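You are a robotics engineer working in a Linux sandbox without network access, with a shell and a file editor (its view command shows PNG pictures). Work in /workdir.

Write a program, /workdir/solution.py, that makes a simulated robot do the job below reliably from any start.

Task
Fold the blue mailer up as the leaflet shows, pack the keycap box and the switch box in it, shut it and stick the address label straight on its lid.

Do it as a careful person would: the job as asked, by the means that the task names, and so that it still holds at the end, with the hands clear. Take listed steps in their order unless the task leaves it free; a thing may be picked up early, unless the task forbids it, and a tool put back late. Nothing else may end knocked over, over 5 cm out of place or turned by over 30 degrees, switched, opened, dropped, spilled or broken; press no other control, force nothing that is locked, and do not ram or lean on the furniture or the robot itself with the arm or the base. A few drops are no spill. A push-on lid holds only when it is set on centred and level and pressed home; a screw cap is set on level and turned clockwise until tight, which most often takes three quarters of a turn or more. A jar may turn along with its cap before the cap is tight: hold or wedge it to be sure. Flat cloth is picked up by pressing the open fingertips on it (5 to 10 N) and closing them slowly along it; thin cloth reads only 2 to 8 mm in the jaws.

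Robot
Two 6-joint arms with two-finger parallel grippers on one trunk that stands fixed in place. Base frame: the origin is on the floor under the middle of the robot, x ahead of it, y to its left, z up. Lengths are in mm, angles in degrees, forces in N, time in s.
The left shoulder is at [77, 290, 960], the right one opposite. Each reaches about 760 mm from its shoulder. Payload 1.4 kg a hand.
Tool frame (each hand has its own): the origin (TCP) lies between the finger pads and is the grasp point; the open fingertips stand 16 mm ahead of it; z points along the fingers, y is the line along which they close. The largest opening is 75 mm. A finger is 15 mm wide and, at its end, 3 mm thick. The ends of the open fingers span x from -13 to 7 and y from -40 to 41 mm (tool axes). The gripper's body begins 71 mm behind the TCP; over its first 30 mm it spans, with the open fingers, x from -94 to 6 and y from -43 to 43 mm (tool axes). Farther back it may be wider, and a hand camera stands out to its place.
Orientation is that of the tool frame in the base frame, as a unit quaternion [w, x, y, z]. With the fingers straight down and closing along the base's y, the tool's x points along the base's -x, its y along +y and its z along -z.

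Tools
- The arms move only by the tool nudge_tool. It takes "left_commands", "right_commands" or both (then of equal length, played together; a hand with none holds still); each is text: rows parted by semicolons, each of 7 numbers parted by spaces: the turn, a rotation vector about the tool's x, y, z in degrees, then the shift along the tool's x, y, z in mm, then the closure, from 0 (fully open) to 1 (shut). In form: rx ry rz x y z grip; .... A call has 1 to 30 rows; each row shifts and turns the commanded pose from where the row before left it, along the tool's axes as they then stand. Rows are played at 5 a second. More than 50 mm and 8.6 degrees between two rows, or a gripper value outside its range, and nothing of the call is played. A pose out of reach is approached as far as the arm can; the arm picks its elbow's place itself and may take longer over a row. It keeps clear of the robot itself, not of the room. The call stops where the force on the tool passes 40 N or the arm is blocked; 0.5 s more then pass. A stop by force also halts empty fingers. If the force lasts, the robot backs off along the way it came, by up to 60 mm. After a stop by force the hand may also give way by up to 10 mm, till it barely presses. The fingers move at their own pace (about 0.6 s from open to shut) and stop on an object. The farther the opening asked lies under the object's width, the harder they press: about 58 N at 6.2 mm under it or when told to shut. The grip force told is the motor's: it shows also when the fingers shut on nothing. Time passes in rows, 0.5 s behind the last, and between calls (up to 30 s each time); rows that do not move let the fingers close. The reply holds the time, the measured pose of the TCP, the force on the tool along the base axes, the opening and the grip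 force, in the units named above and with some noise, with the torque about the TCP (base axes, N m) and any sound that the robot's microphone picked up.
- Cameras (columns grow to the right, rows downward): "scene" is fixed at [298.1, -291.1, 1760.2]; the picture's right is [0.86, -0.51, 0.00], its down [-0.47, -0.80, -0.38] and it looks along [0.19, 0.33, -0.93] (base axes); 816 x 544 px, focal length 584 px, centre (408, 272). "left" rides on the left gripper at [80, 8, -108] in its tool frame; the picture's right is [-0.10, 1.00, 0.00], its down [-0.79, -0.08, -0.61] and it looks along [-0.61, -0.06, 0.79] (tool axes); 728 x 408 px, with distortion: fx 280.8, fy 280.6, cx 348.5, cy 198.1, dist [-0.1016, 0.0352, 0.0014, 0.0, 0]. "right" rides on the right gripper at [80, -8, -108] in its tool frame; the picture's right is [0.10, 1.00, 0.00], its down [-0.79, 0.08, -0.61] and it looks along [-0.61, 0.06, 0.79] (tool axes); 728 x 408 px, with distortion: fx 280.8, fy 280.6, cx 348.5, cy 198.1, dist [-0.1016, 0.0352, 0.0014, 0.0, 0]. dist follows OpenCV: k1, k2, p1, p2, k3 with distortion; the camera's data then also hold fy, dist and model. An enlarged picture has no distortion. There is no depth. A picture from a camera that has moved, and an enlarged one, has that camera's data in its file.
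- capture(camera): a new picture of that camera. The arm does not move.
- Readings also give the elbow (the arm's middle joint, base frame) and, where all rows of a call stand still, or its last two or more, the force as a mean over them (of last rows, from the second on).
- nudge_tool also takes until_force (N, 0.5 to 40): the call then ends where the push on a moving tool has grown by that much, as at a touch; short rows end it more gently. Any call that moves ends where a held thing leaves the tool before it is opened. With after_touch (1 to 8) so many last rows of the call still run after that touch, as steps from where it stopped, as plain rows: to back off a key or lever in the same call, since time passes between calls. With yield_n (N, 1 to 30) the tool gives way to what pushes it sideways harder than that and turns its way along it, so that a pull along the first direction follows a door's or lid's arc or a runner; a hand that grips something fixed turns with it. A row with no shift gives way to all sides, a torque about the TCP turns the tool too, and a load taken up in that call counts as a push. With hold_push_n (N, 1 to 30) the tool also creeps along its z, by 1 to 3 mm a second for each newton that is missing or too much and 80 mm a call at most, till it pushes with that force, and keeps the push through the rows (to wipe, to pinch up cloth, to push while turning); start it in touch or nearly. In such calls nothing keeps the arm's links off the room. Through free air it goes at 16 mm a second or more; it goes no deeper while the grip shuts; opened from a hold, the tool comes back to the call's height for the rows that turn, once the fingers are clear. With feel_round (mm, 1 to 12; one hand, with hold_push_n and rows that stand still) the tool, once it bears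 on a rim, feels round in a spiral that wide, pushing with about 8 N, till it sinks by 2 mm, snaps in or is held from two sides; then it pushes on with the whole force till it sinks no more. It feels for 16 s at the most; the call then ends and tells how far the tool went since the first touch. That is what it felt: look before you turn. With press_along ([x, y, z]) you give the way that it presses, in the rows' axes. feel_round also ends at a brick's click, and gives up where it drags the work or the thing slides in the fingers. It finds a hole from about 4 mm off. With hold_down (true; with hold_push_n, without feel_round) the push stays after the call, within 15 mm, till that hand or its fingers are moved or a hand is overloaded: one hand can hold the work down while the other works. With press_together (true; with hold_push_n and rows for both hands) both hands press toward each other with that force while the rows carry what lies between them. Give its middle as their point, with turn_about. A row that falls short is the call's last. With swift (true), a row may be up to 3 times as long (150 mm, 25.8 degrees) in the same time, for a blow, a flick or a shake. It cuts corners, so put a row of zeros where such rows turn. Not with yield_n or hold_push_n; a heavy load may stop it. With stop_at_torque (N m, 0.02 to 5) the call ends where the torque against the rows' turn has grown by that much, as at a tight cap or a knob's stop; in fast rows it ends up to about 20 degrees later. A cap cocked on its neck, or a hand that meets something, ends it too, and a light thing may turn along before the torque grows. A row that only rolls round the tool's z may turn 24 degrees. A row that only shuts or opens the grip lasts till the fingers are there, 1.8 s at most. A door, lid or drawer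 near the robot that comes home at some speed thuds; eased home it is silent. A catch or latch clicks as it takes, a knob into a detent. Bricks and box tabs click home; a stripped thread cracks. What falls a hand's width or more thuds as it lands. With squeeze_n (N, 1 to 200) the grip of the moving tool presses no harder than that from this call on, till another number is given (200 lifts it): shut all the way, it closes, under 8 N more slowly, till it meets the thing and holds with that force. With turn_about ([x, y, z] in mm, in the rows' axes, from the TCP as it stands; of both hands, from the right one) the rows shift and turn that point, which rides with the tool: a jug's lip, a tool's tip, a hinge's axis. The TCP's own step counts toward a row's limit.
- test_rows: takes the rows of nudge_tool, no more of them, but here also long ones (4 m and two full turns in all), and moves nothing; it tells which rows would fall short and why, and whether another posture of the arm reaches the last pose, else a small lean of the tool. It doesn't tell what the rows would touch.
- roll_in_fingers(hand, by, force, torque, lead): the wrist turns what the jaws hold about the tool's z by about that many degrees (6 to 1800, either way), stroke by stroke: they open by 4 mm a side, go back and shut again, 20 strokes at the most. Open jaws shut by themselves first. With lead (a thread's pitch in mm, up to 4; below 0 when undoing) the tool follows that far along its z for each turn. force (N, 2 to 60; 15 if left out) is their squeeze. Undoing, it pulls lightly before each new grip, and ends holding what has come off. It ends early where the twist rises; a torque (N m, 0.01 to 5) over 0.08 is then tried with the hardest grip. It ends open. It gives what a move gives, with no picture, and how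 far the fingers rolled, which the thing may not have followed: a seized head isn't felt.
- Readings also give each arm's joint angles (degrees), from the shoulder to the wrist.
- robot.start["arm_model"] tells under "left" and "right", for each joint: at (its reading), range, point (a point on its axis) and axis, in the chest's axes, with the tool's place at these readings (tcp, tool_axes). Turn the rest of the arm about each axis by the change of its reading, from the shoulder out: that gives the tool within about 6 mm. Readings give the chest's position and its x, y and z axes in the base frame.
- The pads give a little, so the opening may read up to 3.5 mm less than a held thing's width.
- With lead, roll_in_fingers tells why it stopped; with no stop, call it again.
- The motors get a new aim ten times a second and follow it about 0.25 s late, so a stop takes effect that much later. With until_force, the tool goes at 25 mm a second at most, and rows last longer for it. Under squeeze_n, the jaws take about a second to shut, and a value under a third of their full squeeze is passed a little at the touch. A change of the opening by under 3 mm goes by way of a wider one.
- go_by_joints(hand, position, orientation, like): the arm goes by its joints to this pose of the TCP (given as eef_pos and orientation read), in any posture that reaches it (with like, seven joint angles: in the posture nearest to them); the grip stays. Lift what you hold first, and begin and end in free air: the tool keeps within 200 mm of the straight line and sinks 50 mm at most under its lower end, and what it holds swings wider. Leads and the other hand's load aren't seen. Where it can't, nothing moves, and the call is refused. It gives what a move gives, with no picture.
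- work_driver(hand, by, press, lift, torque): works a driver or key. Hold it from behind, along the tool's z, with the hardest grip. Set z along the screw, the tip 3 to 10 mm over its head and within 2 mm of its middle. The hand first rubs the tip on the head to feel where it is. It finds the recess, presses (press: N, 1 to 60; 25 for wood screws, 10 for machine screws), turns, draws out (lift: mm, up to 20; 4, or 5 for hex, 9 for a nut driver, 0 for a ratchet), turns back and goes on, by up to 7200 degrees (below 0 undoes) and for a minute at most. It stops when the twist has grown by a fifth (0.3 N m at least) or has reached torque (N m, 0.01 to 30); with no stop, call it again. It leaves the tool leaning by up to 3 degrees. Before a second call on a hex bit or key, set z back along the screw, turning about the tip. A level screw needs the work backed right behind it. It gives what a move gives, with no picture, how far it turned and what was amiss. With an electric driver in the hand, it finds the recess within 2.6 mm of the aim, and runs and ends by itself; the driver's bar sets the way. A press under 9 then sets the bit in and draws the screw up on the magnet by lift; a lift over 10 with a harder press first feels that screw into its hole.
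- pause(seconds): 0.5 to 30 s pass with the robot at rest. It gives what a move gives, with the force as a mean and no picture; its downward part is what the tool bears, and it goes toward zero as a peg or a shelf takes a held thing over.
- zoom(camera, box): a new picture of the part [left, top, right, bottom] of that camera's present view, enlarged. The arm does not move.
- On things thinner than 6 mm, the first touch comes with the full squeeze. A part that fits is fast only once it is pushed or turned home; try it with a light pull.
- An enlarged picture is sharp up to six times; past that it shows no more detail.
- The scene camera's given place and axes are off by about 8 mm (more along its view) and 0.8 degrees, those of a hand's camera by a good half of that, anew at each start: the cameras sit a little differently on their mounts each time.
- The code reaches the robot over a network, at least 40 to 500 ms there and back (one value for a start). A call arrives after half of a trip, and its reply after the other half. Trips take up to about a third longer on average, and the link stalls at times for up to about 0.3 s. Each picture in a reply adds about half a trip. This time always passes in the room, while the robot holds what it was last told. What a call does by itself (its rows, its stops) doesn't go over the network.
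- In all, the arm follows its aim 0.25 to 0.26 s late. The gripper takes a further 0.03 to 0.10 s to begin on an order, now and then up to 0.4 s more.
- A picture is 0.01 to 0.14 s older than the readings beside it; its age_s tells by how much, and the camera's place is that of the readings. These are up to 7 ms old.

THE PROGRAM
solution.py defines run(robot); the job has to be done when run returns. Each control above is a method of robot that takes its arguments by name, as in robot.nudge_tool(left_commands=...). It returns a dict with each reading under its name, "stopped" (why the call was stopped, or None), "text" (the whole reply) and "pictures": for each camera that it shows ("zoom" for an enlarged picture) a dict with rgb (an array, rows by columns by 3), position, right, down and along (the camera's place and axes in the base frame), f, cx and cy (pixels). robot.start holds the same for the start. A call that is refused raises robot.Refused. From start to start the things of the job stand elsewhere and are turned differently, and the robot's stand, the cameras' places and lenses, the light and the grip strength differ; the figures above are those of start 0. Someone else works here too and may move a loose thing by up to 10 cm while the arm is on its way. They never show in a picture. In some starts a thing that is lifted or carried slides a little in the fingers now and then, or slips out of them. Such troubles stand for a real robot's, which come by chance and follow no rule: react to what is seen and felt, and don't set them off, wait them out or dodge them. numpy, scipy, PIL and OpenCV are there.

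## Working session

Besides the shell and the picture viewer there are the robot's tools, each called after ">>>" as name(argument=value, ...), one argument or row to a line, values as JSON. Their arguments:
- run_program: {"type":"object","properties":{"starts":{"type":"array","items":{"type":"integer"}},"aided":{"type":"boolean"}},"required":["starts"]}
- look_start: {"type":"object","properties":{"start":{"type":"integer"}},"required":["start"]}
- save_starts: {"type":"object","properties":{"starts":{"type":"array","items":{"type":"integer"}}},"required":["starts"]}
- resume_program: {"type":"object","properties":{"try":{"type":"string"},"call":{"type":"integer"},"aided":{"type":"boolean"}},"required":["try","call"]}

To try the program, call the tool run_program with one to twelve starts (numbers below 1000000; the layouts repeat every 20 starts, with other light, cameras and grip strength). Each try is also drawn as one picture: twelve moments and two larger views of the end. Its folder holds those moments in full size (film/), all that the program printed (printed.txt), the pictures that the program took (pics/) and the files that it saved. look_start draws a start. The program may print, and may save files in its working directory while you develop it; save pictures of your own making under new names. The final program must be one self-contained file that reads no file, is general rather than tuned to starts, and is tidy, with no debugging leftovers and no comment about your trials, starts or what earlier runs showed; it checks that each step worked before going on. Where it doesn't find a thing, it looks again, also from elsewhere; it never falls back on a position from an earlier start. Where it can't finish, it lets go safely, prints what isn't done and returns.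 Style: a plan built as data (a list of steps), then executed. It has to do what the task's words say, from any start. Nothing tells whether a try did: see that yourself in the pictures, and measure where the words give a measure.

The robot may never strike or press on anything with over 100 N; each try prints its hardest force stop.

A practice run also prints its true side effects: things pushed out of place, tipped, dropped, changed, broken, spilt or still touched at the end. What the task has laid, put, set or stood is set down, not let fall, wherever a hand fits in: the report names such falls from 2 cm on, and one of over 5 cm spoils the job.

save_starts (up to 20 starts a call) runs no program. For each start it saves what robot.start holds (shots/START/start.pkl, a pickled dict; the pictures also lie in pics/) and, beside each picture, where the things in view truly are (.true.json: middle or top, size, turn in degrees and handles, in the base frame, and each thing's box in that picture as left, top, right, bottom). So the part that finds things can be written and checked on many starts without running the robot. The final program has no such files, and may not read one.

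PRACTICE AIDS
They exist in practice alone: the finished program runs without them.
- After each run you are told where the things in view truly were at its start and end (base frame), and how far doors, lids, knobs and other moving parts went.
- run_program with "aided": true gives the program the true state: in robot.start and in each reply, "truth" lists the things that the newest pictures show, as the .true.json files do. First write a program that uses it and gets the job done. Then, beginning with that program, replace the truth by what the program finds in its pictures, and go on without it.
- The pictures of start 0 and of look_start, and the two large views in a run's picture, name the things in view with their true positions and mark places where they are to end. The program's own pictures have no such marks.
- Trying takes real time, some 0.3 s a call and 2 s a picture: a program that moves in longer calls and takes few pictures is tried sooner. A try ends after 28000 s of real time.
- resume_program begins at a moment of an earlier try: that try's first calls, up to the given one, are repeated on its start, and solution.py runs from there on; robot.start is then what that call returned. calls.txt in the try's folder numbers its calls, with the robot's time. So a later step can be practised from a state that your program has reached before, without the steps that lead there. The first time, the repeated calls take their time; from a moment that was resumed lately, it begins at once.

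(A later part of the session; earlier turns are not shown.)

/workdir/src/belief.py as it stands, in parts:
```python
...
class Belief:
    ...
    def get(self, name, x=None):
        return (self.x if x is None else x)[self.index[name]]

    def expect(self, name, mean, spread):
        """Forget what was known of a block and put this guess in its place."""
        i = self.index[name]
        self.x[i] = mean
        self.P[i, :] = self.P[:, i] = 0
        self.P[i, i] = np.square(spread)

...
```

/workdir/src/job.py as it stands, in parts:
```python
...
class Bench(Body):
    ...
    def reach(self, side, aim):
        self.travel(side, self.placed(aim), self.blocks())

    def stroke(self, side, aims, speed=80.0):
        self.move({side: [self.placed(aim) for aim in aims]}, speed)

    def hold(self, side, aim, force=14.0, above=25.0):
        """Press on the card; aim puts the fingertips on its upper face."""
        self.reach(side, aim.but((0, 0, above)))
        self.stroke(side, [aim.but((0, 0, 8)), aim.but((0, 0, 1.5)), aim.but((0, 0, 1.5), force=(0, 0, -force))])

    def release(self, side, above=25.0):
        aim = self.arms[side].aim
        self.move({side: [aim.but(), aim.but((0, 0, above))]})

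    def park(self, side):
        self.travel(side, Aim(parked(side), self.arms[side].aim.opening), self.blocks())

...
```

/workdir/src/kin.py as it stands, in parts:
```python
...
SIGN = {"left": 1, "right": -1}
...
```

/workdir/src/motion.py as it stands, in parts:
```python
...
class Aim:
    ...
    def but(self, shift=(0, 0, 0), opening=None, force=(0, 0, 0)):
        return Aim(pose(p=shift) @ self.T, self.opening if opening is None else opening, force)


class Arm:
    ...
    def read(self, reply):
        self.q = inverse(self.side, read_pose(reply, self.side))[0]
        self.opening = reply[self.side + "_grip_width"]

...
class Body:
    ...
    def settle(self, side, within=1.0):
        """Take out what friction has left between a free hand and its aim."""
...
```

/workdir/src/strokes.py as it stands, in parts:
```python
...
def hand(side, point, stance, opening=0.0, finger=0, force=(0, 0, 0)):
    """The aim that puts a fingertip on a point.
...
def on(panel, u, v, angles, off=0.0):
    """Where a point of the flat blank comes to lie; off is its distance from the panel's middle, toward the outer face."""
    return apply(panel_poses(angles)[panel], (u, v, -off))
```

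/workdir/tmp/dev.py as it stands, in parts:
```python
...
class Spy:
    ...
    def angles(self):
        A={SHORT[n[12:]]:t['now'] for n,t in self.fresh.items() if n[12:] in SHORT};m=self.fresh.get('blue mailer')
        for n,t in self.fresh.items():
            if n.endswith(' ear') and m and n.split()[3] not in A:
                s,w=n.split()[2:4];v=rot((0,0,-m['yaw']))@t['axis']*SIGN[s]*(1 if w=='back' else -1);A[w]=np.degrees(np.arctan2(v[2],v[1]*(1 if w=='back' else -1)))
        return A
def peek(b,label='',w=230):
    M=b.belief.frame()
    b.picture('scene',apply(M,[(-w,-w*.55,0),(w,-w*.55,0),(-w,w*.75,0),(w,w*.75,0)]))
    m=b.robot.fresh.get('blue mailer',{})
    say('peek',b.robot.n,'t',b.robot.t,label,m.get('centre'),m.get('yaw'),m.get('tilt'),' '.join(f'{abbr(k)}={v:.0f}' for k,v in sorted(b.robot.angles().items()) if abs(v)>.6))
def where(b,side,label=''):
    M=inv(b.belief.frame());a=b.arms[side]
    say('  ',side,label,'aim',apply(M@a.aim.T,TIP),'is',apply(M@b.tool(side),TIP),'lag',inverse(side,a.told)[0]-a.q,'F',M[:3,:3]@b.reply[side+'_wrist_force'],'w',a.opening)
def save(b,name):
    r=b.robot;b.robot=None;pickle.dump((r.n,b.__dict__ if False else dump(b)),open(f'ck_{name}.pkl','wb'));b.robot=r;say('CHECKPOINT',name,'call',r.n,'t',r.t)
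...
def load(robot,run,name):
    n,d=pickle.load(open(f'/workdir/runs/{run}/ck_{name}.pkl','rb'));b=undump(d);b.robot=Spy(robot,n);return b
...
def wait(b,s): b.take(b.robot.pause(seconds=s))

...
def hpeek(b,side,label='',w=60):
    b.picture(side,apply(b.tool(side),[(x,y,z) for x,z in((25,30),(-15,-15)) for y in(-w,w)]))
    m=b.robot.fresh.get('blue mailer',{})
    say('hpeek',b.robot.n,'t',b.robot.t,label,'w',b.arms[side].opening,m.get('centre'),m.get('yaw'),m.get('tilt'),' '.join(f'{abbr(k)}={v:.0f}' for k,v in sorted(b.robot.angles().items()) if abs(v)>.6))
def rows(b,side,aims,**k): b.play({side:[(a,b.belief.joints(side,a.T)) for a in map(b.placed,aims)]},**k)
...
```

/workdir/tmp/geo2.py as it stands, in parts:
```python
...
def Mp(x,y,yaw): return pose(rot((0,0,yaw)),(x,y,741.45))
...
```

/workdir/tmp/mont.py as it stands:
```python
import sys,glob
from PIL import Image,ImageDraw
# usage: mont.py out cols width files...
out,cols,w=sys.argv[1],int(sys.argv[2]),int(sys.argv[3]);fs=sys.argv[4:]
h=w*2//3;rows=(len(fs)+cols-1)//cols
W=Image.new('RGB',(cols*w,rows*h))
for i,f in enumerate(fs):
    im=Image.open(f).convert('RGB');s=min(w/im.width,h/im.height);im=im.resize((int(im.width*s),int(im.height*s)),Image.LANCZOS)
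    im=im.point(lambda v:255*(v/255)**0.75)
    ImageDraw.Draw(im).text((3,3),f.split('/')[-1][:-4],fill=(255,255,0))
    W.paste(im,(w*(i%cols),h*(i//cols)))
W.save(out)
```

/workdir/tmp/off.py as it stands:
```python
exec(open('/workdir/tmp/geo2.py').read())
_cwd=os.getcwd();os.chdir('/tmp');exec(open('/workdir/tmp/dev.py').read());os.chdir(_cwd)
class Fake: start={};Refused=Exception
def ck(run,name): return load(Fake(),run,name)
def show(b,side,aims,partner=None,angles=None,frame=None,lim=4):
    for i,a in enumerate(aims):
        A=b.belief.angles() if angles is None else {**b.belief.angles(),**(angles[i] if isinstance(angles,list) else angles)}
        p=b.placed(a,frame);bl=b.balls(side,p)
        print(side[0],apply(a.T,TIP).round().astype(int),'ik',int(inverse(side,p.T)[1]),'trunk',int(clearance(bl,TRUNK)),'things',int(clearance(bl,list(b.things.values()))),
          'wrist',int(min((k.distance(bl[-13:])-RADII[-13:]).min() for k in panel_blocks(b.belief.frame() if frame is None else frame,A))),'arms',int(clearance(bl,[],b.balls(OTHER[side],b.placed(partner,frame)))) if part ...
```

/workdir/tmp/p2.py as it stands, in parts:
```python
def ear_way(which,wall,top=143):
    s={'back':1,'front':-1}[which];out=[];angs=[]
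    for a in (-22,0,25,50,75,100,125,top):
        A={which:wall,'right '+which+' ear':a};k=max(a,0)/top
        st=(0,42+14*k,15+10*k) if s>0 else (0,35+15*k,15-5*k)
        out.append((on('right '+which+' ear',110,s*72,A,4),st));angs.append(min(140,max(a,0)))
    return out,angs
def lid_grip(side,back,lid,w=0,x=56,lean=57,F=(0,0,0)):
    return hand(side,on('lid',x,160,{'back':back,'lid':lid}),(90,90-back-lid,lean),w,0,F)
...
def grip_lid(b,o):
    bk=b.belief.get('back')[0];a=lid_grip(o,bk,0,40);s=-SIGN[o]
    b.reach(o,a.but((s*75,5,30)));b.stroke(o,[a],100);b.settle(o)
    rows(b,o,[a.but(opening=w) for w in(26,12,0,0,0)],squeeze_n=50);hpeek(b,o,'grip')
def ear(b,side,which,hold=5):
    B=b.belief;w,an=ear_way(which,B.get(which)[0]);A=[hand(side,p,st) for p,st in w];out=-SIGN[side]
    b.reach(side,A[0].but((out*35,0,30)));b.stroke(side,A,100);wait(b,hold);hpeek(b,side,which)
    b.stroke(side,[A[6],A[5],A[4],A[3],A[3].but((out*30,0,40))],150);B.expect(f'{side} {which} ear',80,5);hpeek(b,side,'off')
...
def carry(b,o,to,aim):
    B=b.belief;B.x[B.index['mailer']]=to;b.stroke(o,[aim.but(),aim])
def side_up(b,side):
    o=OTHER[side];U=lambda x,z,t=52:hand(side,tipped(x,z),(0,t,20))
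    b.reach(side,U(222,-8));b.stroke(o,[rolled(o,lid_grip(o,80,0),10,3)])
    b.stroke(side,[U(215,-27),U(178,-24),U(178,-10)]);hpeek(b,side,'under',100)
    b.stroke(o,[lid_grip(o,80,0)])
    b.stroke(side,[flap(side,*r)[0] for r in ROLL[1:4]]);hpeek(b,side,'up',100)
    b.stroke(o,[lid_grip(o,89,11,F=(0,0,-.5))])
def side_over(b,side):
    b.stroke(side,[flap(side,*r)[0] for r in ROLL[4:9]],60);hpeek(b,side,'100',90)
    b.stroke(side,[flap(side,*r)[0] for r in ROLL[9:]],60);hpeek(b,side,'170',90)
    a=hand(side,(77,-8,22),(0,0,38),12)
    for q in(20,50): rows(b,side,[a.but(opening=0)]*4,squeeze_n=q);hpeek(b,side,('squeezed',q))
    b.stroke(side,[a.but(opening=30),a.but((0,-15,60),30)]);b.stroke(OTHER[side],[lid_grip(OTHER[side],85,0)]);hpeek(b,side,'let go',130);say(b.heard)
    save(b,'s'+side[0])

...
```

```bash
cd /workdir && for r in 048 049 050 051 052 053; do echo == $r; grep "LT=" runs/${r}_start10/log.txt | cut -c1-170 | tail -6; done; python3 - <<'E'
import json
for t in json.load(open('/workdir/shots/10/pics/000_scene.true.json'))['things']:
    if 'left' in t['name'] or t['name'] in('blue mailer','blue mailer inside'): print(t)
E
python3 tmp/mont.py tmp/a.png 2 728 runs/059_start10/pics/289_zoom.png runs/059_start10/pics/305_zoom.png
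```

```text
== 048
== 049
peek 244 t 424.3 (90, 50, 32, 42) [391.0, 85.0, 742.0] -90.0 0 front=90 LBE=77 LFE=74 LI=-1 LO=4 LT=31 LW=1 RBE=-1 RO=1 RT=1
peek 246 t 426.5 (90, 100, 24) [391.0, 85.0, 741.0] -90.0 0 back=75 front=90 LBE=77 LFE=72 LI=-1 LO=4 LT=31 LW=1 RO=1 RT=1
peek 248 t 429.2 (90, 150, 10) [391.0, 85.0, 741.0] -90.0 0 back=75 front=90 LBE=77 LFE=61 LI=-1 LO=4 LT=31 LW=1 RO=1 RT=1
peek 250 t 431.2 (90, 170, 3) [391.0, 85.0, 741.0] -90.0 0 back=75 front=90 LBE=77 LFE=60 LI=-1 LO=4 LT=31 LW=1 RO=1 RT=1
hpeek 252 t 433.4 squeezed w 0.2 [391.0, 85.0, 741.0] -90.0 0 back=75 front=90 LBE=77 LFE=60 LI=-1 LO=4 LT=31 LW=1 RO=1 RT=1
peek 254 t 436.3 let go [391.0, 85.0, 741.0] -90.0 0 front=90 LBE=77 LFE=60 LI=-1 LO=4 LT=31 LW=1 RBE=-1 RO=1 RT=1
== 050
peek 243 t 425.3 (45, 42, 87) [396.0, 78.0, 742.0] -92.0 0 front=90 LBE=90 LFE=90 LI=-1 LO=91 LT=4 LW=1 RBE=-1 RO=1 RT=1
peek 245 t 429.3 (90, 40) [398.0, 71.0, 741.0] -93.0 0 front=90 LBE=92 LFE=107 LO=91 LT=19 LW=1 RBE=-1 RO=1 RT=1
peek 247 t 431.8 (130, 28) [398.0, 71.0, 741.0] -93.0 0 back=72 front=90 LBE=97 LFE=105 LO=91 LT=56 LW=1 RO=1 RT=1
peek 249 t 434.0 (168, 22) [398.0, 71.0, 741.0] -93.0 0 back=72 front=90 LBE=98 LFE=92 LO=91 LT=63 LW=1 RO=1 RT=1
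hpeek 251 t 436.3 squeezed w 0.1 [398.0, 71.0, 741.0] -93.0 0 back=72 front=90 LBE=94 LFE=89 LO=88 LT=70 LW=1 lid=1 RO=1
peek 253 t 439.1 let go [398.0, 71.0, 741.0] -93.0 0 front=90 LBE=85 LFE=89 LI=1 LO=79 LT=41 LW=1 RBE=-1 RO=1 RT=1
== 051
hpeek 237 t 417.1 up w 0.0 [389.0, 84.0, 742.0] -90.0 0 front=73 LBE=82 LFE=82 LI=6 LO=70 LT=8 LW=1 RBE=-1 RO=1 RT=1
hpeek 240 t 421.7 (90, 50, 32, 42) w 41.8 [389.0, 84.0, 741.0] -90.0 0 front=91 LBE=91 LFE=90 LI=14 LO=90 LT=32 LW=1 RBE=-1 RO=1 RT=1
hpeek 242 t 423.9 (90, 100, 24) w 46.7 [389.0, 84.0, 741.0] -90.0 0 back=73 front=91 LBE=96 LFE=90 LI=27 LO=90 LT=62 LW=1 RO=1 RT=1
hpeek 244 t 425.9 (90, 125, 18) w 38.3 [389.0, 84.0, 741.0] -90.0 0 back=73 front=91 LBE=93 LFE=89 LI=53 LO=89 LT=66 LW=1 RO=1 RT=1
hpeek 246 t 427.8 (90, 150, 10) w 28.6 [389.0, 84.0, 741.0] -90.0 0 back=73 front=91 LBE=94 LFE=90 LI=83 LO=90 LT=60 LW=1 RO=1 RT=1
== 052
hpeek 240 t 424.4  w 17.8 [389.0, 84.0, 741.0] -90.0 0 back=73 front=91 LBE=90 LFE=89 LI=106 LO=90 LT=54 LW=1 RO=1 RT=1
hpeek 242 t 426.6 ('squeezed', 8) w 18.5 [389.0, 84.0, 741.0] -90.0 0 back=73 front=91 LBE=89 LFE=89 LI=108 LO=89 LT=52 LW=1 RO=1 RT=1
hpeek 244 t 429.5 ('squeezed', 20) w 17.1 [389.0, 84.0, 741.0] -90.0 0 back=73 front=91 LBE=89 LFE=89 LI=114 LO=90 LT=49 LW=1 RO=1 RT=1
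hpeek 246 t 431.7 ('squeezed', 50) w 8.6 [389.0, 84.0, 741.0] -90.0 0 back=74 front=91 LBE=90 LFE=90 LI=124 LO=90 LT=54 LW=1 RO=1 RT=1
hpeek 249 t 438.8 let go w 29.9 [389.0, 84.0, 741.0] -90.0 0 front=91 LBE=77 LFE=87 LI=73 LO=52 LT=31 LW=1 RBE=-1 RO=1 RT=1
== 053
hpeek 236 t 426.2 up w 0.0 [390.0, 82.0, 741.0] -90.0 0 front=72 LBE=78 LFE=82 LI=6 LO=70 LT=7 LW=1 RO=1 RT=1
hpeek 239 t 432.3 100 w 47.3 [390.0, 82.0, 741.0] -90.0 0 back=61 front=90 LBE=89 LFE=89 LI=50 LO=89 LT=48 LW=1 RO=1 RT=1
hpeek 241 t 435.5 170 w 17.6 [390.0, 82.0, 741.0] -91.0 0 back=61 front=90 LBE=89 LFE=89 LI=102 LO=89 LT=62 LW=1 RO=1 RT=1
hpeek 243 t 437.7 ('squeezed', 20) w 12.6 [390.0, 82.0, 741.0] -91.0 0 back=62 front=90 LBE=90 LFE=90 LI=115 LO=90 LT=59 RO=1 RT=1
hpeek 245 t 439.9 ('squeezed', 50) w 8.2 [390.0, 82.0, 741.0] -90.0 0 back=62 front=90 LBE=90 LFE=90 LI=122 LO=90 LT=58 RO=1 RT=1
hpeek 247 t 442.9 let go w 29.7 [390.0, 83.0, 742.0] -90.0 0 front=90 LBE=75 LFE=86 LI=68 LO=51 LT=32 RO=1 RT=1
{'name': 'blue mailer', 'centre': [302.0, 50.0, 741.0], 'size': [160.0, 101.0, 3.0], 'yaw': -88.0, 'tilt': 0, 'foot_top_z': [740.0, 743.0], 'box': [349, 280, 449, 356]}
{'name': 'blue mailer inside', 'top': [306.0, 50.0, 743.0], 'size': [116.0, 74.0], 'yaw': -88.0}
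{'name': 'blue mailer left back ear', 'centre': [377.0, 151.0, 741.0], 'handles': [[372.0, 168.0, 741.0]], 'moves': 'turns', 'axis': [1.0, 0.03, 0.0], 'pivot': [380.0, 130.0, 741.0], 'now': 0.0, 'shut_open': [90.0, 0.0], 'box': [322, 274, 351, 306]}
{'name': 'blue mailer left wall top', 'centre': [298.0, 191.0, 741.0], 'moves': 'turns', 'axis': [1.0, 0.03, 0.0], 'pivot': [298.0, 188.0, 741.0], 'now': -0.0, 'shut_open': [90.0, 0.0], 'box': [316, 311, 331, 364]}
{'name': 'blue mailer left outer wall', 'centre': [299.0, 159.0, 741.0], 'moves': 'turns', 'axis': [1.0, 0.03, 0.0], 'pivot': [300.0, 131.0, 741.0], 'now': -0.0, 'shut_open': [90.0, 0.0], 'box': [318, 302, 362, 365]}
{'name': 'blue mailer left inner wall', 'centre': [297.0, 222.0, 741.0], 'handles': [[297.0, 242.0, 741.0]], 'moves': 'turns', 'axis': [1.0, 0.03, 0.0], 'pivot': [298.0, 194.0, 741.0], 'now': -0.0, 'shut_open': [90.0, 0.0], 'box': [286, 312, 327, 370]}
{'name': 'blue mailer left lid wing', 'centre': [456.0, 145.0, 741.0], 'handles': [[466.0, 164.0, 741.0]], 'moves': 'turns', 'axis': [1.0, 0.03, 0.0], 'pivot': [455.0, 124.0, 741.0], 'now': 0.0, 'shut_open': [90.0, 0.0], 'box': [314, 226, 348, 271]}
{'name': 'blue mailer left front ear', 'centre': [222.0, 147.0, 741.0], 'handles': [[225.0, 164.0, 741.0]], 'moves': 'turns', 'axis': [1.0, 0.03, 0.0], 'pivot': [220.0, 125.0, 741.0], 'now': -0.0, 'shut_open': [90.0, 0.0], 'box': [340, 357, 371, 388]}
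```

View /workdir/tmp/a.png

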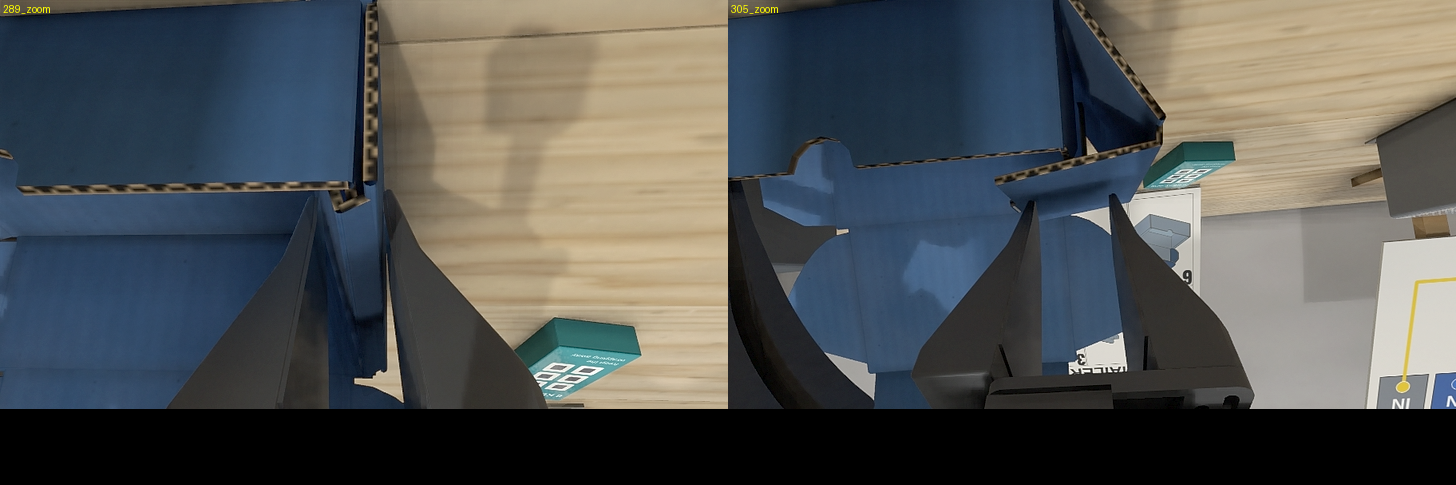

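```bash
cd /workdir && cat >> tmp/p2.py <<'E'

def wall_grip(side,wall,w=0,F=(0,0,0)): return hand(side,on('front',42,-80.5,{'front':wall}),(90,wall-90,30),w,0,F)
def pinch_way(side,wall):
    return [hand(side,on('front',x,-74,{'front':wall},-d),(90,wall-90,40),w,1) for x,d,w in((108,-18,0),(108,2,16),(102,20,34),(88,30,44),(72,30,44),(58,24,38),(52,14,26))]
def ear_pinch(b,side):
    B=b.belief;A=pinch_way(side,B.get('front')[0]);s=-SIGN[side]
    b.reach(side,A[0].but((s*25,0,40)));b.stroke(side,A,100);hpeek(b,side,'round')
    a=hand(side,on('front',52,-74,{'front':B.get('front')[0]},-2),(90,B.get('front')[0]-90,40),0)
    rows(b,side,[a]*6,squeeze_n=10);hpeek(b,side,'pinched')
    b.stroke(side,[A[-1],A[-1].but((s*35,0,55))],150);B.expect(side+' front ear',92,5);hpeek(b,side,'off',100)
E
cat > tmp/e29.py <<'E'

def run(robot):
    b=load(robot,'058_start10','f');B=b.belief;side,o=L,R
    B.expect('front',83,1);B.expect('back',80,1)
    grip_lid(b,o);carry(b,o,(385,100,-90),lid_grip(o,80,0))
    ear(b,side,'back');ear_pinch(b,side);save(b,'e')
    side_up(b,L);save(b,'u');side_over(b,L)
E
cat > tmp/t.py <<'E'
exec(open('/workdir/tmp/off.py').read());exec(open('/workdir/tmp/p2.py').read())
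b=ck('058_start10','f')
show(b,L,pinch_way(L,83),lid_grip(R,80,0),[{'front':83,'left back ear':90,'left front ear':a} for a in(0,20,55,85,115,145,160)],Mp(385,100,-90),lim=6)
E
python3 tmp/t.py; ./mk tmp/p1.py tmp/p2.py tmp/e29.py
```

```text
l [-108  -71   21] ik 28 trunk 91 things 194 wrist 75 arms 175 
l [-108  -59   23] ik 30 trunk 103 things 184 wrist 76 arms 165 LFE:0.9f1d28
l [-102  -50   24] ik 32 trunk 112 things 171 wrist 83 arms 149 LFE:0.7f1d28
l [-88 -45  24] ik 33 trunk 117 things 164 wrist 73 arms 132 LFE:1.7f1d10
l [-72 -45  24] ik 33 trunk 117 things 167 wrist 68 arms 120 LFE:1.6f1d10
l [-58 -48  24] ik 32 trunk 114 things 175 wrist 60 arms 114 LFE:3.0f1d10
l [-52 -52  23] ik 31 trunk 110 things 183 wrist 59 arms 117 LFE:0.9f1d10
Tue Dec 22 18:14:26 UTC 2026
```

```bash
cd /workdir && ls runs | tail -3 && tail -8 solution.py
```

```text
057_start10
058_start10
059_start10
    b.stroke(side,[A[-1],A[-1].but((s*35,0,55))],150);B.expect(side+' front ear',92,5);hpeek(b,side,'off',100)

def run(robot):
    b=load(robot,'058_start10','f');B=b.belief;side,o=L,R
    B.expect('front',83,1);B.expect('back',80,1)
    grip_lid(b,o);carry(b,o,(385,100,-90),lid_grip(o,80,0))
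    ear(b,side,'back');ear_pinch(b,side);save(b,'e')
    side_up(b,L);save(b,'u');side_over(b,L)
```

>>> resume_program(
  try="058_start10",
  call=216,
  aided=true,
)

```text
start 10: the program ran to its end; ended at 467 s after 40 calls; force stops 0; side effects: post box lid is still touched; post box right dust is still touched; picture: runs/060_start10/film.png
truly, at the start (base frame, mm): blue mailer middle [302.0, 50.0, 741.0], turned -88.0 degrees; keycap box middle [575.0, 260.0, 748.0], turned -105.0 degrees; blue mailer inside top [306.0, 50.0, 743.0], turned -88.0 degrees; switch box middle [386.0, -183.0, 748.0], turned -41.0 degrees; address label middle [466.0, -133.0, 815.0], turned -86.0 degrees; blue mailer left back ear middle [377.0, 151.0, 741.0], turned to 0.0 degrees (shut 90.0, open 0.0); blue mailer left wall top middle [298.0, 191.0, 741.0], turned to -0.0 degrees (shut 90.0, open 0.0); blue mailer left outer wall middle [299.0, 159.0, 741.0], turned to -0.0 degrees (shut 90.0, open 0.0); blue mailer left inner wall middle [297.0, 222.0, 741.0], turned to -0.0 degrees (shut 90.0, open 0.0); blue mailer right inner wall middle [307.0, -121.0, 741.0], turned to -0.0 degrees (shut 90.0, open 0.0); blue mailer right wall top middle [306.0, -90.0, 741.0], turned to -0.0 degrees (shut 90.0, open 0.0); label feeder middle [509.0, -130.0, 777.0], turned -86.0 degrees; blue mailer left lid wing middle [456.0, 145.0, 741.0], turned to 0.0 degrees (shut 90.0, open 0.0); blue mailer right outer wall middle [305.0, -59.0, 741.0], turned to -0.0 degrees (shut 90.0, open 0.0); blue mailer right back ear middle [383.0, -46.0, 741.0], turned to 0.0 degrees (shut 90.0, open 0.0); blue mailer left front ear middle [222.0, 147.0, 741.0], turned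 to -0.0 degrees (shut 90.0, open 0.0)
truly, at the end (base frame, mm): blue mailer middle [376.0, 101.0, 742.0], turned -90.0 degrees; keycap box middle [575.0, 260.0, 748.0], turned -105.0 degrees; blue mailer inside top [380.0, 101.0, 743.0], turned -90.0 degrees; switch box middle [386.0, -183.0, 748.0], turned -41.0 degrees; address label middle [466.0, -133.0, 815.0], turned -86.0 degrees; blue mailer right lid wing middle [438.0, 12.0, 848.0], turned to 0.3 degrees (shut 90.0, open 0.0); blue mailer lid middle [438.0, 101.0, 847.0], turned to 1.0 degrees (shut 90.0, open 0.0); blue mailer left front ear middle [318.0, 199.0, 768.0], turned to 10.6 degrees (shut 90.0, open 0.0); blue mailer left back ear middle [407.0, 178.0, 771.0], turned to 89.0 degrees (shut 90.0, open 0.0); blue mailer left lid wing middle [437.0, 191.0, 847.0], turned to 0.7 degrees (shut 90.0, open 0.0); blue mailer tuck flap middle [436.0, 102.0, 920.0], turned to 20.2 degrees (shut 90.0, open 0.0); blue mailer right back ear middle [430.0, 2.0, 769.0], turned to -0.8 degrees (shut 90.0, open 0.0); blue mailer left outer wall middle [375.0, 210.0, 742.0], turned to 0.2 degrees (shut 90.0, open 0.0); blue mailer front wall middle [314.0, 101.0, 768.0], turned to 66.5 degrees (shut 90.0, open 0.0); blue mailer back wall middle [430.0, 101.0, 770.0], turned to 83.3 degrees (shut 90.0, open 0.0); blue mailer left wall top middle [375.0, 241.0, 744.0], turned to 32.5 degrees (shut 90.0, open 0.0)
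truly, parts that move: blue mailer left back ear turns from 90 (shut) to 0 (open) degrees: 0 at the start, -0.9 to 156.2 on the way, 89 at the end; blue mailer left wall top turns from 90 (shut) to 0 (open) degrees: -0 at the start, -0 to 32.6 on the way, 32.5 at the end; blue mailer left outer wall turns from 90 (shut) to 0 (open) degrees: -0 at the start, -0 to 7.1 on the way, 0.2 at the end; blue mailer left inner wall turns from 90 (shut) to 0 (open) degrees: -0 at the start, -0.7 to 11.7 on the way, -0.7 at the end; blue mailer right inner wall turns from 90 (shut) to 0 (open) degrees: -0 at the start, -0 to -0 on the way, -0 at the end; blue mailer right wall top turns from 90 (shut) to 0 (open) degrees: -0 at the start, -0 to 4.9 on the way, 4.9 at the end; blue mailer left lid wing turns from 90 (shut) to 0 (open) degrees: 0 at the start, 0 to 0.7 on the way, 0.7 at the end; blue mailer right outer wall turns from 90 (shut) to 0 (open) degrees: -0 at the start, -0 to 2.8 on the way, 0.9 at the end
```

```bash
cd /workdir && ./last 13 4 400
```

```text
runs/060_start10
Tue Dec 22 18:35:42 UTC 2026
hpeek 223 t 405.4 grip w 2.3 [372.0, 89.0, 742.0] -91.0 0 back=80 front=82 LW=1 RBE=-1 RT=1 RW=1 tuck=20
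hpeek 228 t 419.7 back w 0.0 [370.0, 96.0, 742.0] -90.0 0 back=77 front=83 LBE=152 LW=1 lid=1 RBE=-1 RW=1 tuck=20
hpeek 230 t 423.2 off w 0.0 [371.0, 97.0, 742.0] -90.0 0 back=77 front=83 LBE=89 LW=1 lid=1 RBE=-1 RW=1 tuck=20
hpeek 233 t 429.7 round w 25.7 [387.0, 95.0, 742.0] -90.0 0 back=82 front=97 LBE=89 LFE=12 lid=-2 RBE=-1 RW=1 tuck=20
hpeek 235 t 432.3 pinched w 0.0 [387.0, 95.0, 742.0] -90.0 0 back=82 front=86 LBE=89 LFE=12 lid=-1 RBE=-1 RW=1 tuck=20
hpeek 237 t 434.7 off w 26.2 [387.0, 97.0, 742.0] -90.0 0 back=81 front=83 LBE=89 LFE=12 LW=1 lid=-1 RBE=-1 tuck=20
CHECKPOINT e call 237 t 434.7
hpeek 241 t 441.4 under w 0.2 [381.0, 101.0, 763.0] -90.0 10 back=80 front=82 LBE=89 LFE=12 LI=1 LO=4 LT=2 RBE=-1 RO=3 tuck=20
hpeek 244 t 446.7 up w 0.2 [379.0, 97.0, 743.0] -90.0 1 back=79 front=65 LBE=89 LFE=11 LI=-1 LT=33 LW=1 RBE=-1 RW=1 tuck=20
CHECKPOINT u call 245 t 449.6
hpeek 247 t 453.2 100 w 47.1 [381.0, 100.0, 742.0] -90.0 0 back=93 front=66 LBE=89 LFE=11 LT=32 LW=1 lid=6 RBE=-1 tuck=20
hpeek 249 t 456.5 170 w 17.1 [381.0, 100.0, 742.0] -90.0 0 back=93 front=66 LBE=89 LFE=11 LI=-1 LT=32 LW=1 lid=6 RBE=-1 tuck=20
hpeek 251 t 458.7 ('squeezed', 20) w 0.0 [381.0, 100.0, 742.0] -90.0 0 back=93 front=66 LBE=89 LFE=11 LI=-1 LT=32 LW=1 lid=6 RBE=-1 tuck=20
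hpeek 253 t 460.9 ('squeezed', 50) w 0.0 [381.0, 100.0, 742.0] -90.0 0 back=93 front=66 LBE=89 LFE=11 LI=-1 LT=32 LW=1 lid=6 RBE=-1 tuck=20
hpeek 256 t 466.2 let go w 29.8 [376.0, 101.0, 742.0] -90.0 0 back=83 front=66 LBE=89 LFE=11 LT=32 LW=1 lid=1 RBE=-1 tuck=20

CHECKPOINT sl call 256 t 466.2
```

View /workdir/tmp/a.png

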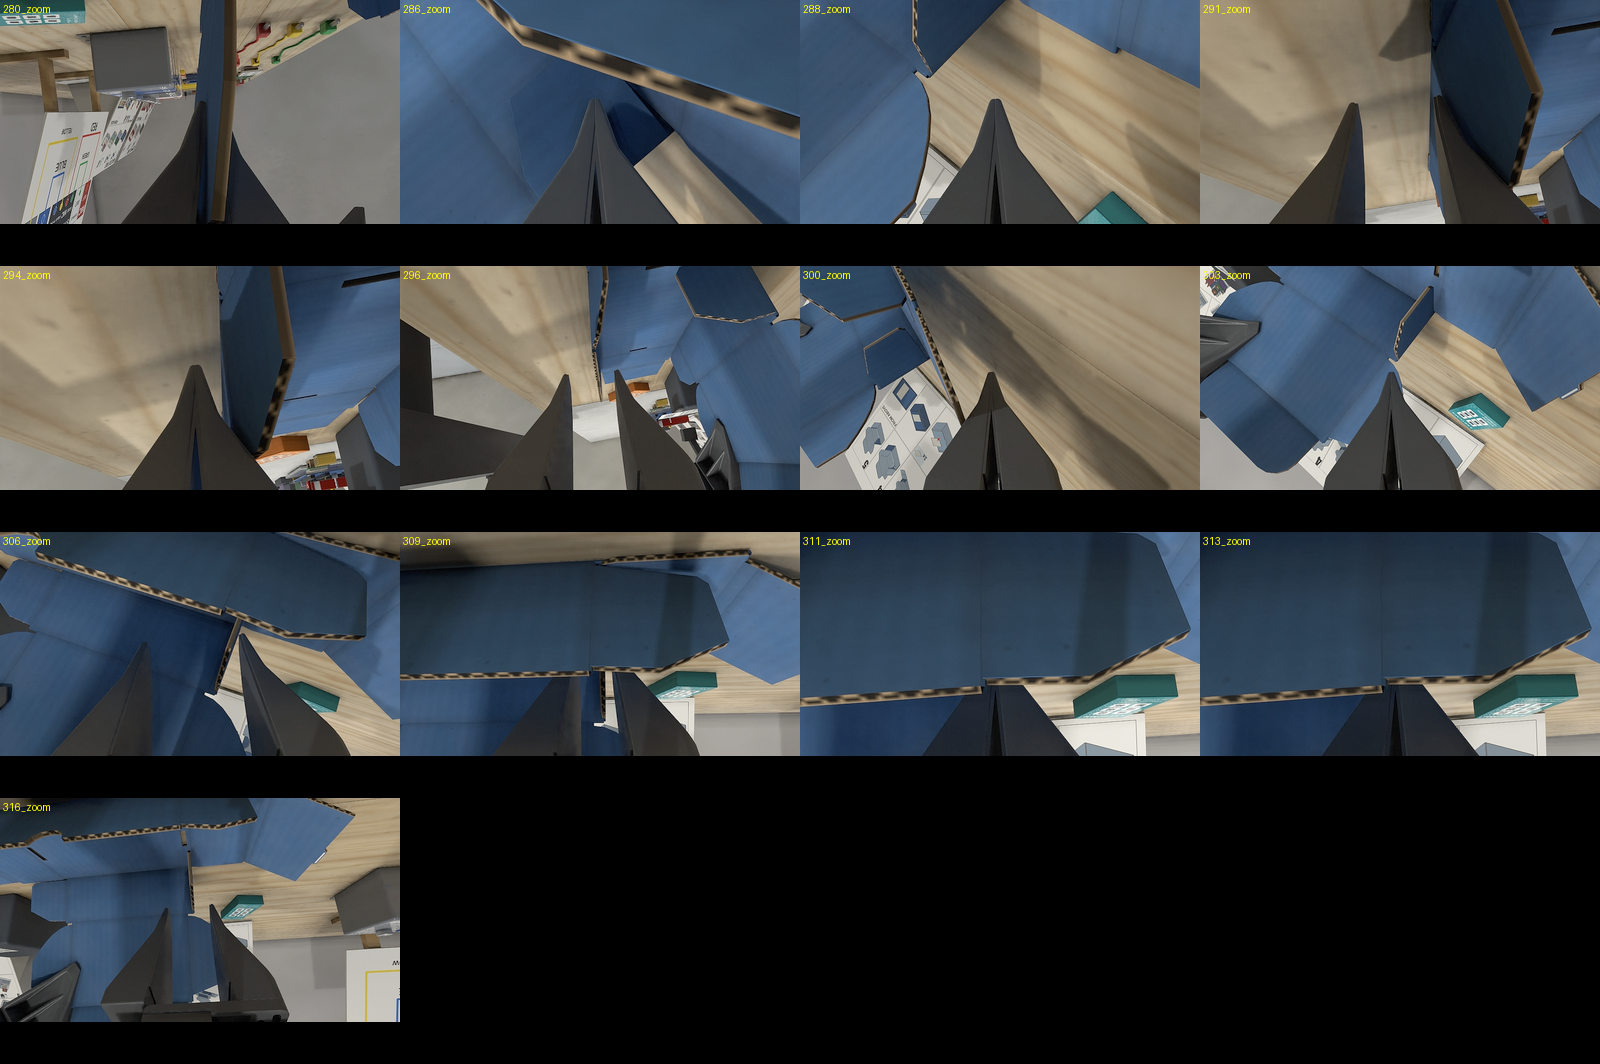

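```bash
cd /workdir && for d in runs/*; do f=$(ls -tr $d/* -d | head -1); l=$(ls -t $d/* -d | head -1); echo $d $(stat -c %w $d | cut -c12-19) $(stat -c %y $f | cut -c12-19) $(stat -c %y $l | cut -c12-19) $(tail -1 $d/calls.txt | cut -c1-28) pics $(ls $d/pics/*.png | wc -l); done
```

```text
runs/002_start7 13:30:56 00:00:00 13:31:15 10 5.3 s zoom pics 13
runs/003_start7 13:33:08 00:00:00 13:34:04 32 42.6 s zoom pics 13
runs/004_start10 13:35:52 00:00:00 13:38:29 75 118.7 s zoom pics 39
runs/004_start16 13:35:53 00:00:00 13:38:20 75 99.9 s zoom pics 39
runs/004_start7 13:35:52 00:00:00 13:38:33 75 116.0 s zoom pics 39
runs/005_start10 13:41:04 00:00:00 13:43:03 55 90.7 s nudge_tool pics 3
runs/005_start7 13:41:06 00:00:00 13:43:05 55 91.0 s nudge_tool pics 3
runs/006_start10 13:44:53 00:00:00 13:46:54 46 59.1 s nudge_tool pics 19
runs/007_start10 13:47:53 00:00:00 13:51:15 62 105.0 s zoom pics 14
runs/008_start10 13:52:44 00:00:00 13:53:29 41 55.6 s nudge_tool pics 1
runs/009_start10 13:54:18 00:00:00 13:56:12 70 92.0 s nudge_tool pics 6
runs/010_start10 13:57:14 00:00:00 14:00:04 63 123.5 s zoom pics 13
runs/011_start10 14:00:37 00:00:00 14:04:53 81 168.7 s zoom pics 9
runs/012_start10 14:06:57 00:00:00 14:10:30 87 246.8 s zoom pics 10
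runs/013_start10 14:21:20 00:00:00 14:22:56 108 163.5 s test_rows pics 5
runs/014_start10 14:28:11 00:00:00 14:29:59 57 92.1 s zoom pics 9
runs/015_start10 14:30:34 00:00:00 14:33:24 91 137.2 s nudge_tool pics 5
runs/016_start10 14:34:05 00:00:00 14:37:08 119 176.5 s nudge_tool pics 7
runs/017_start10 14:38:01 00:00:00 14:41:50 134 206.6 s nudge_tool pics 8
runs/018_start10 14:42:28 00:00:00 14:44:04 94 132.2 s nudge_tool pics 12
runs/019_start0 14:46:33 00:00:00 14:48:08 34 38.5 s nudge_tool pics 19
runs/019_start12 14:46:31 00:00:00 14:48:14 34 44.7 s nudge_tool pics 19
runs/020_start12 14:50:04 00:00:00 14:52:43 72 88.6 s nudge_tool pics 3
runs/021_start10 14:54:12 00:00:00 14:56:01 106 156.5 s nudge_tool pics 6
runs/022_start10 15:00:33 00:00:00 15:00:58 63 104.4 s nudge_tool pics 0
runs/023_start10 15:01:22 00:00:00 15:02:17 75 120.6 s nudge_tool pics 3
runs/024_start10 15:03:05 00:00:00 15:05:58 150 201.7 s test_rows pics 4
runs/025_start10 15:07:39 00:00:00 15:08:26 75 126.4 s nudge_tool pics 0
runs/026_start10 15:09:43 00:00:00 15:11:32 103 167.0 s zoom pics 7
runs/027_start10 15:12:15 00:00:00 15:13:20 84 136.9 s zoom pics 5
runs/028_start10 15:13:53 00:00:00 15:15:21 96 151.5 s zoom pics 11
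runs/029_start10 15:17:05 00:00:00 15:20:02 129 182.1 s zoom pics 27
runs/030_start10 15:20:51 00:00:00 15:22:38 96 165.3 s zoom pics 7
runs/031_start10 15:25:41 00:00:00 15:26:11 75 129.1 s nudge_tool pics 0
runs/032_start10 15:27:14 00:00:00 15:32:42 368 142.9 s test_rows pics 3
runs/033_start10 15:36:20 00:00:00 15:38:00 95 166.2 s zoom pics 7
runs/034_start10 15:38:27 00:00:00 15:40:12 105 166.1 s zoom pics 13
runs/035_start10 15:41:04 00:00:00 15:43:32 124 197.8 s zoom pics 8
runs/036_start10 15:47:30 00:00:00 15:50:34 164 265.7 s zoom pics 16
runs/037_start10 15:51:08 00:00:00 15:52:15 142 221.2 s zoom pics 9
runs/038_start10 15:52:52 00:00:00 15:54:37 156 251.1 s zoom pics 15
runs/039_start10 15:58:44 00:00:00 16:00:02 146 234.3 s zoom pics 10
runs/040_start10 16:01:48 00:00:00 16:04:32 171 280.3 s nudge_tool pics 10
runs/041_start10 16:06:23 00:00:00 16:07:06 85 148.1 s nudge_tool pics 2
runs/042_start10 16:07:37 00:00:00 16:08:55 95 169.0 s nudge_tool pics 4
runs/043_start10 16:10:43 00:00:00 16:15:44 183 314.0 s capture pics 28
runs/044_start10 16:18:30 00:00:00 16:23:10 184 317.1 s nudge_tool pics 1
runs/045_start10 16:23:34 00:00:00 16:25:27 211 365.2 s zoom pics 12
runs/046_start10 16:26:19 00:00:00 16:28:04 211 363.7 s zoom pics 10
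runs/047_start10 16:28:39 00:00:00 16:30:22 211 364.2 s zoom pics 10
runs/048_start10 16:41:29 00:00:00 16:44:07 227 394.4 s nudge_tool pics 3
runs/049_start10 16:47:28 00:00:00 16:50:38 254 436.6 s zoom pics 15
runs/050_start10 16:51:51 00:00:00 16:55:20 253 439.4 s zoom pics 11
runs/051_start10 16:55:58 00:00:00 16:57:41 247 430.2 s nudge_tool pics 6
runs/052_start10 17:03:31 00:00:00 17:06:36 249 439.1 s zoom pics 5
runs/053_start10 17:12:46 00:00:00 17:19:15 247 443.3 s zoom pics 15
runs/054_start10 17:20:05 00:00:00 17:25:20 239 434.5 s zoom pics 11
runs/055_start10 17:33:16 00:00:00 17:37:19 236 420.8 s zoom pics 8
runs/056_start10 17:49:22 00:00:00 17:52:59 245 462.7 s zoom pics 10
runs/057_start10 17:53:48 00:00:00 17:55:24 220 398.3 s zoom pics 4
runs/058_start10 17:55:55 00:00:00 18:00:03 248 467.2 s zoom pics 11
runs/059_start10 18:07:29 00:00:00 18:11:28 246 444.3 s zoom pics 8
runs/060_start10 18:30:26 00:00:00 18:34:20 256 466.7 s zoom pics 13ls: cannot access 'runs/022_start10/pics/*.png': No such file or directory
ls: cannot access 'runs/025_start10/pics/*.png': No such file or directory
ls: cannot access 'runs/031_start10/pics/*.png': No such file or directory
```

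```bash
cd /workdir && cat >> tmp/p2.py <<'E'

def ears_grip(side,z=10,w=0,F=0): return hand(side,(76,17,z),(0,0,45),w,0,(0,0,-F))
def grip_ears(b,side):
    a=ears_grip(side,20,34).but((SIGN[side]*3,0,0))
    b.reach(side,a.but((0,-20,60)));b.stroke(side,[a.but((0,0,25)),a],100);b.settle(side);hpeek(b,side,'around',90)
    rows(b,side,[ears_grip(side,20,w) for w in(22,10,0,0,0,0)],squeeze_n=6);peek(b,'light',150)
    b.stroke(side,[ears_grip(side,11,0,4),ears_grip(side,10,0,9)],40);wait(b,1);peek(b,'down',150);where(b,side)
    rows(b,side,[ears_grip(side,10,0,9)]*4,squeeze_n=50);hpeek(b,side,'hard',90)
E
cat > tmp/e29.py <<'E'

def run(robot):
    b=load(robot,'058_start10','f');B=b.belief;side,o=L,R
    B.expect('front',83,1);B.expect('back',80,1)
    b.hold(R,hand(R,(110,0,2.5),(0,25,20)),12,62)
    ear(b,side,'back');ear_pinch(b,side);save(b,'e');assert b.robot.angles()['left front ear']>80
    b.release(R,62);b.park(R);grip_ears(b,L);save(b,'g')
E
cat > tmp/t.py <<'E'
exec(open('/workdir/tmp/off.py').read());exec(open('/workdir/tmp/p2.py').read())
b=ck('058_start10','f');h=hand(R,(110,0,2.5),(0,25,20))
show(b,R,[h],None,{'front':83})
show(b,L,pinch_way(L,83)[::3]+[hand(L,p,st) for p,st in ear_way('back',80)[0][::3]],h,{'front':83},lim=-99)
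show(b,L,[ears_grip(L,10,3),ears_grip(L,20,34),ears_grip(L,45,34)],None,{'front':83,'left back ear':90,'left front ear':90},lim=6)
E
python3 tmp/t.py; ./mk tmp/p1.py tmp/p2.py tmp/e29.py
```

```text
r [110   0   2] ik 51 trunk 74 things 6 wrist 50 arms  RW:3.4body RO:-0.8f-1d10 table:1.4f-1d10
l [-108  -71   21] ik 27 trunk 85 things 198 wrist 75 arms 179 
l [-88 -45  24] ik 32 trunk 111 things 171 wrist 68 arms 155 
l [-52 -52  23] ik 30 trunk 103 things 191 wrist 59 arms 120 
l [-106   70   18] ik 46 trunk 158 things 48 wrist 51 arms 210 
l [-101   32   25] ik 41 trunk 113 things 76 wrist 62 arms 198 
l [-61  25  26] ik 39 trunk 98 things 84 wrist 46 arms 158 
l [-76  17  10] ik 27 trunk 61 things 151 wrist 47 arms  floor:2.9f1d10 LFE:-0.8f1d46 LBE:-0.8f1d10 LO:2.9f1d10
l [-76  17  20] ik 27 trunk 67 things 143 wrist 57 arms  
l [-76  17  45] ik 28 trunk 68 things 147 wrist 74 arms  tuck:5.0f-1d68
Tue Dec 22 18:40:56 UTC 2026
```

>>> resume_program(
  try="058_start10",
  call=216,
  aided=true,
)

```text
start 10: the program crashed; ended at 428 s after 15 calls; force stops 0; side effects: post box right side is still touched; picture: runs/061_start10/film.png
truly, at the start (base frame, mm): blue mailer middle [302.0, 50.0, 741.0], turned -88.0 degrees; keycap box middle [575.0, 260.0, 748.0], turned -105.0 degrees; blue mailer inside top [306.0, 50.0, 743.0], turned -88.0 degrees; switch box middle [386.0, -183.0, 748.0], turned -41.0 degrees; address label middle [466.0, -133.0, 815.0], turned -86.0 degrees; blue mailer left back ear middle [377.0, 151.0, 741.0], turned to 0.0 degrees (shut 90.0, open 0.0); blue mailer left wall top middle [298.0, 191.0, 741.0], turned to -0.0 degrees (shut 90.0, open 0.0); blue mailer left outer wall middle [299.0, 159.0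, 741.0], turned to -0.0 degrees (shut 90.0, open 0.0); blue mailer left inner wall middle [297.0, 222.0, 741.0], turned to -0.0 degrees (shut 90.0, open 0.0); blue mailer right inner wall middle [307.0, -121.0, 741.0], turned to -0.0 degrees (shut 90.0, open 0.0); blue mailer right wall top middle [306.0, -90.0, 741.0], turned to -0.0 degrees (shut 90.0, open 0.0); label feeder middle [509.0, -130.0, 777.0], turned -86.0 degrees; blue mailer left lid wing middle [456.0, 145.0, 741.0], turned to 0.0 degrees (shut 90.0, open 0.0); blue mailer right outer wall middle [305.0, -59.0, 741.0], turned to -0.0 degrees (shut 90.0, open 0.0); blue mailer right back ear middle [383.0, -46.0, 741.0], turned to 0.0 degrees (shut 90.0, open 0.0); blue mailer left front ear middle [222.0, 147.0, 741.0], turned to -0.0 degrees (shut 90.0, open 0.0)
truly, at the end (base frame, mm): blue mailer middle [379.0, 88.0, 742.0], turned -93.0 degrees; keycap box middle [575.0, 260.0, 748.0], turned -105.0 degrees; blue mailer inside top [383.0, 88.0, 743.0], turned -93.0 degrees; switch box middle [386.0, -183.0, 748.0], turned -41.0 degrees; address label middle [466.0, -133.0, 815.0], turned -86.0 degrees; blue mailer right outer wall middle [372.0, -21.0, 741.0], turned to -0.0 degrees (shut 90.0, open 0.0); blue mailer right wall top middle [370.0, -53.0, 742.0], turned to 1.2 degrees (shut 90.0, open 0.0); blue mailer right front ear middle [319.0, -8.0, 768.0], turned to -0.3 degrees (shut 90.0, open 0.0); blue mailer right inner wall middle [368.0, -84.0, 742.0], turned to -0.0 degrees (shut 90.0, open 0.0); blue mailer left front ear middle [334.0, 189.0, 769.0], turned to 8.1 degrees (shut 90.0, open 0.0); blue mailer right back ear middle [430.0, -14.0, 768.0], turned to -0.9 degrees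 (shut 90.0, open 0.0); blue mailer front wall middle [325.0, 91.0, 769.0], turned to 82.7 degrees (shut 90.0, open 0.0); blue mailer left outer wall middle [385.0, 197.0, 742.0], turned to -0.1 degrees (shut 90.0, open 0.0); blue mailer left back ear middle [419.0, 166.0, 773.0], turned to 82.0 degrees (shut 90.0, open 0.0); blue mailer left wall top middle [387.0, 229.0, 742.0], turned to 0.5 degrees (shut 90.0, open 0.0); blue mailer right lid wing middle [447.0, -6.0, 845.0], turned to 0.9 degrees (shut 90.0, open 0.0)
truly, parts that move: blue mailer left back ear turns from 90 (shut) to 0 (open) degrees: 0 at the start, -0.9 to 141.2 on the way, 82 at the end; blue mailer left wall top turns from 90 (shut) to 0 (open) degrees: -0 at the start, -0 to 0.5 on the way, 0.5 at the end; blue mailer left outer wall turns from 90 (shut) to 0 (open) degrees: -0 at the start, -0.1 to 0.1 on the way, -0.1 at the end; blue mailer left inner wall turns from 90 (shut) to 0 (open) degrees: -0 at the start, -0 to -0 on the way, -0 at the end; blue mailer right inner wall turns from 90 (shut) to 0 (open) degrees: -0 at the start, -0 to -0 on the way, -0 at the end; blue mailer right wall top turns from 90 (shut) to 0 (open) degrees: -0 at the start, -0 to 1.3 on the way, 1.2 at the end; blue mailer left lid wing turns from 90 (shut) to 0 (open) degrees: 0 at the start, 0 to 0.7 on the way, 0.7 at the end; blue mailer right outer wall turns from 90 (shut) to 0 (open) degrees: -0 at the start, -0.1 to -0 on the way, -0 at the end
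Traceback (most recent call last):
  File "solution.py", line 1057, in run
    ear(b,side,'back');ear_pinch(b,side);save(b,'e');assert b.robot.angles()['left front ear']>80
                                                            ^^^^^^^^^^^^^^^^^^^^^^^^^^^^^^^^^^^^^
AssertionError
```

```bash
cd /workdir && ./last 9 3 500
```

```text
runs/061_start10
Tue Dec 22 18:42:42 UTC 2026
hpeek 222 t 412.9 back w 0.0 [372.0, 89.0, 741.0] -91.0 0 back=79 front=83 LBE=141 LW=1 RBE=-1 RT=1
hpeek 224 t 416.3 off w 0.0 [372.0, 89.0, 741.0] -91.0 0 back=77 front=83 LBE=82 LW=1 RBE=-1 RT=1
hpeek 227 t 422.4 round w 25.6 [377.0, 88.0, 741.0] -93.0 0 back=77 front=98 LBE=82 LFE=10 RBE=-1 RT=1 RW=1
hpeek 229 t 425.0 pinched w 0.1 [377.0, 88.0, 742.0] -93.0 0 back=77 front=86 LBE=82 LFE=8 RBE=-1 RT=1 RW=1
hpeek 231 t 427.3 off w 26.2 [379.0, 88.0, 742.0] -93.0 0 back=77 front=83 LBE=82 LFE=8 RBE=-1 RT=1 RW=1
CHECKPOINT e call 231 t 427.3
```

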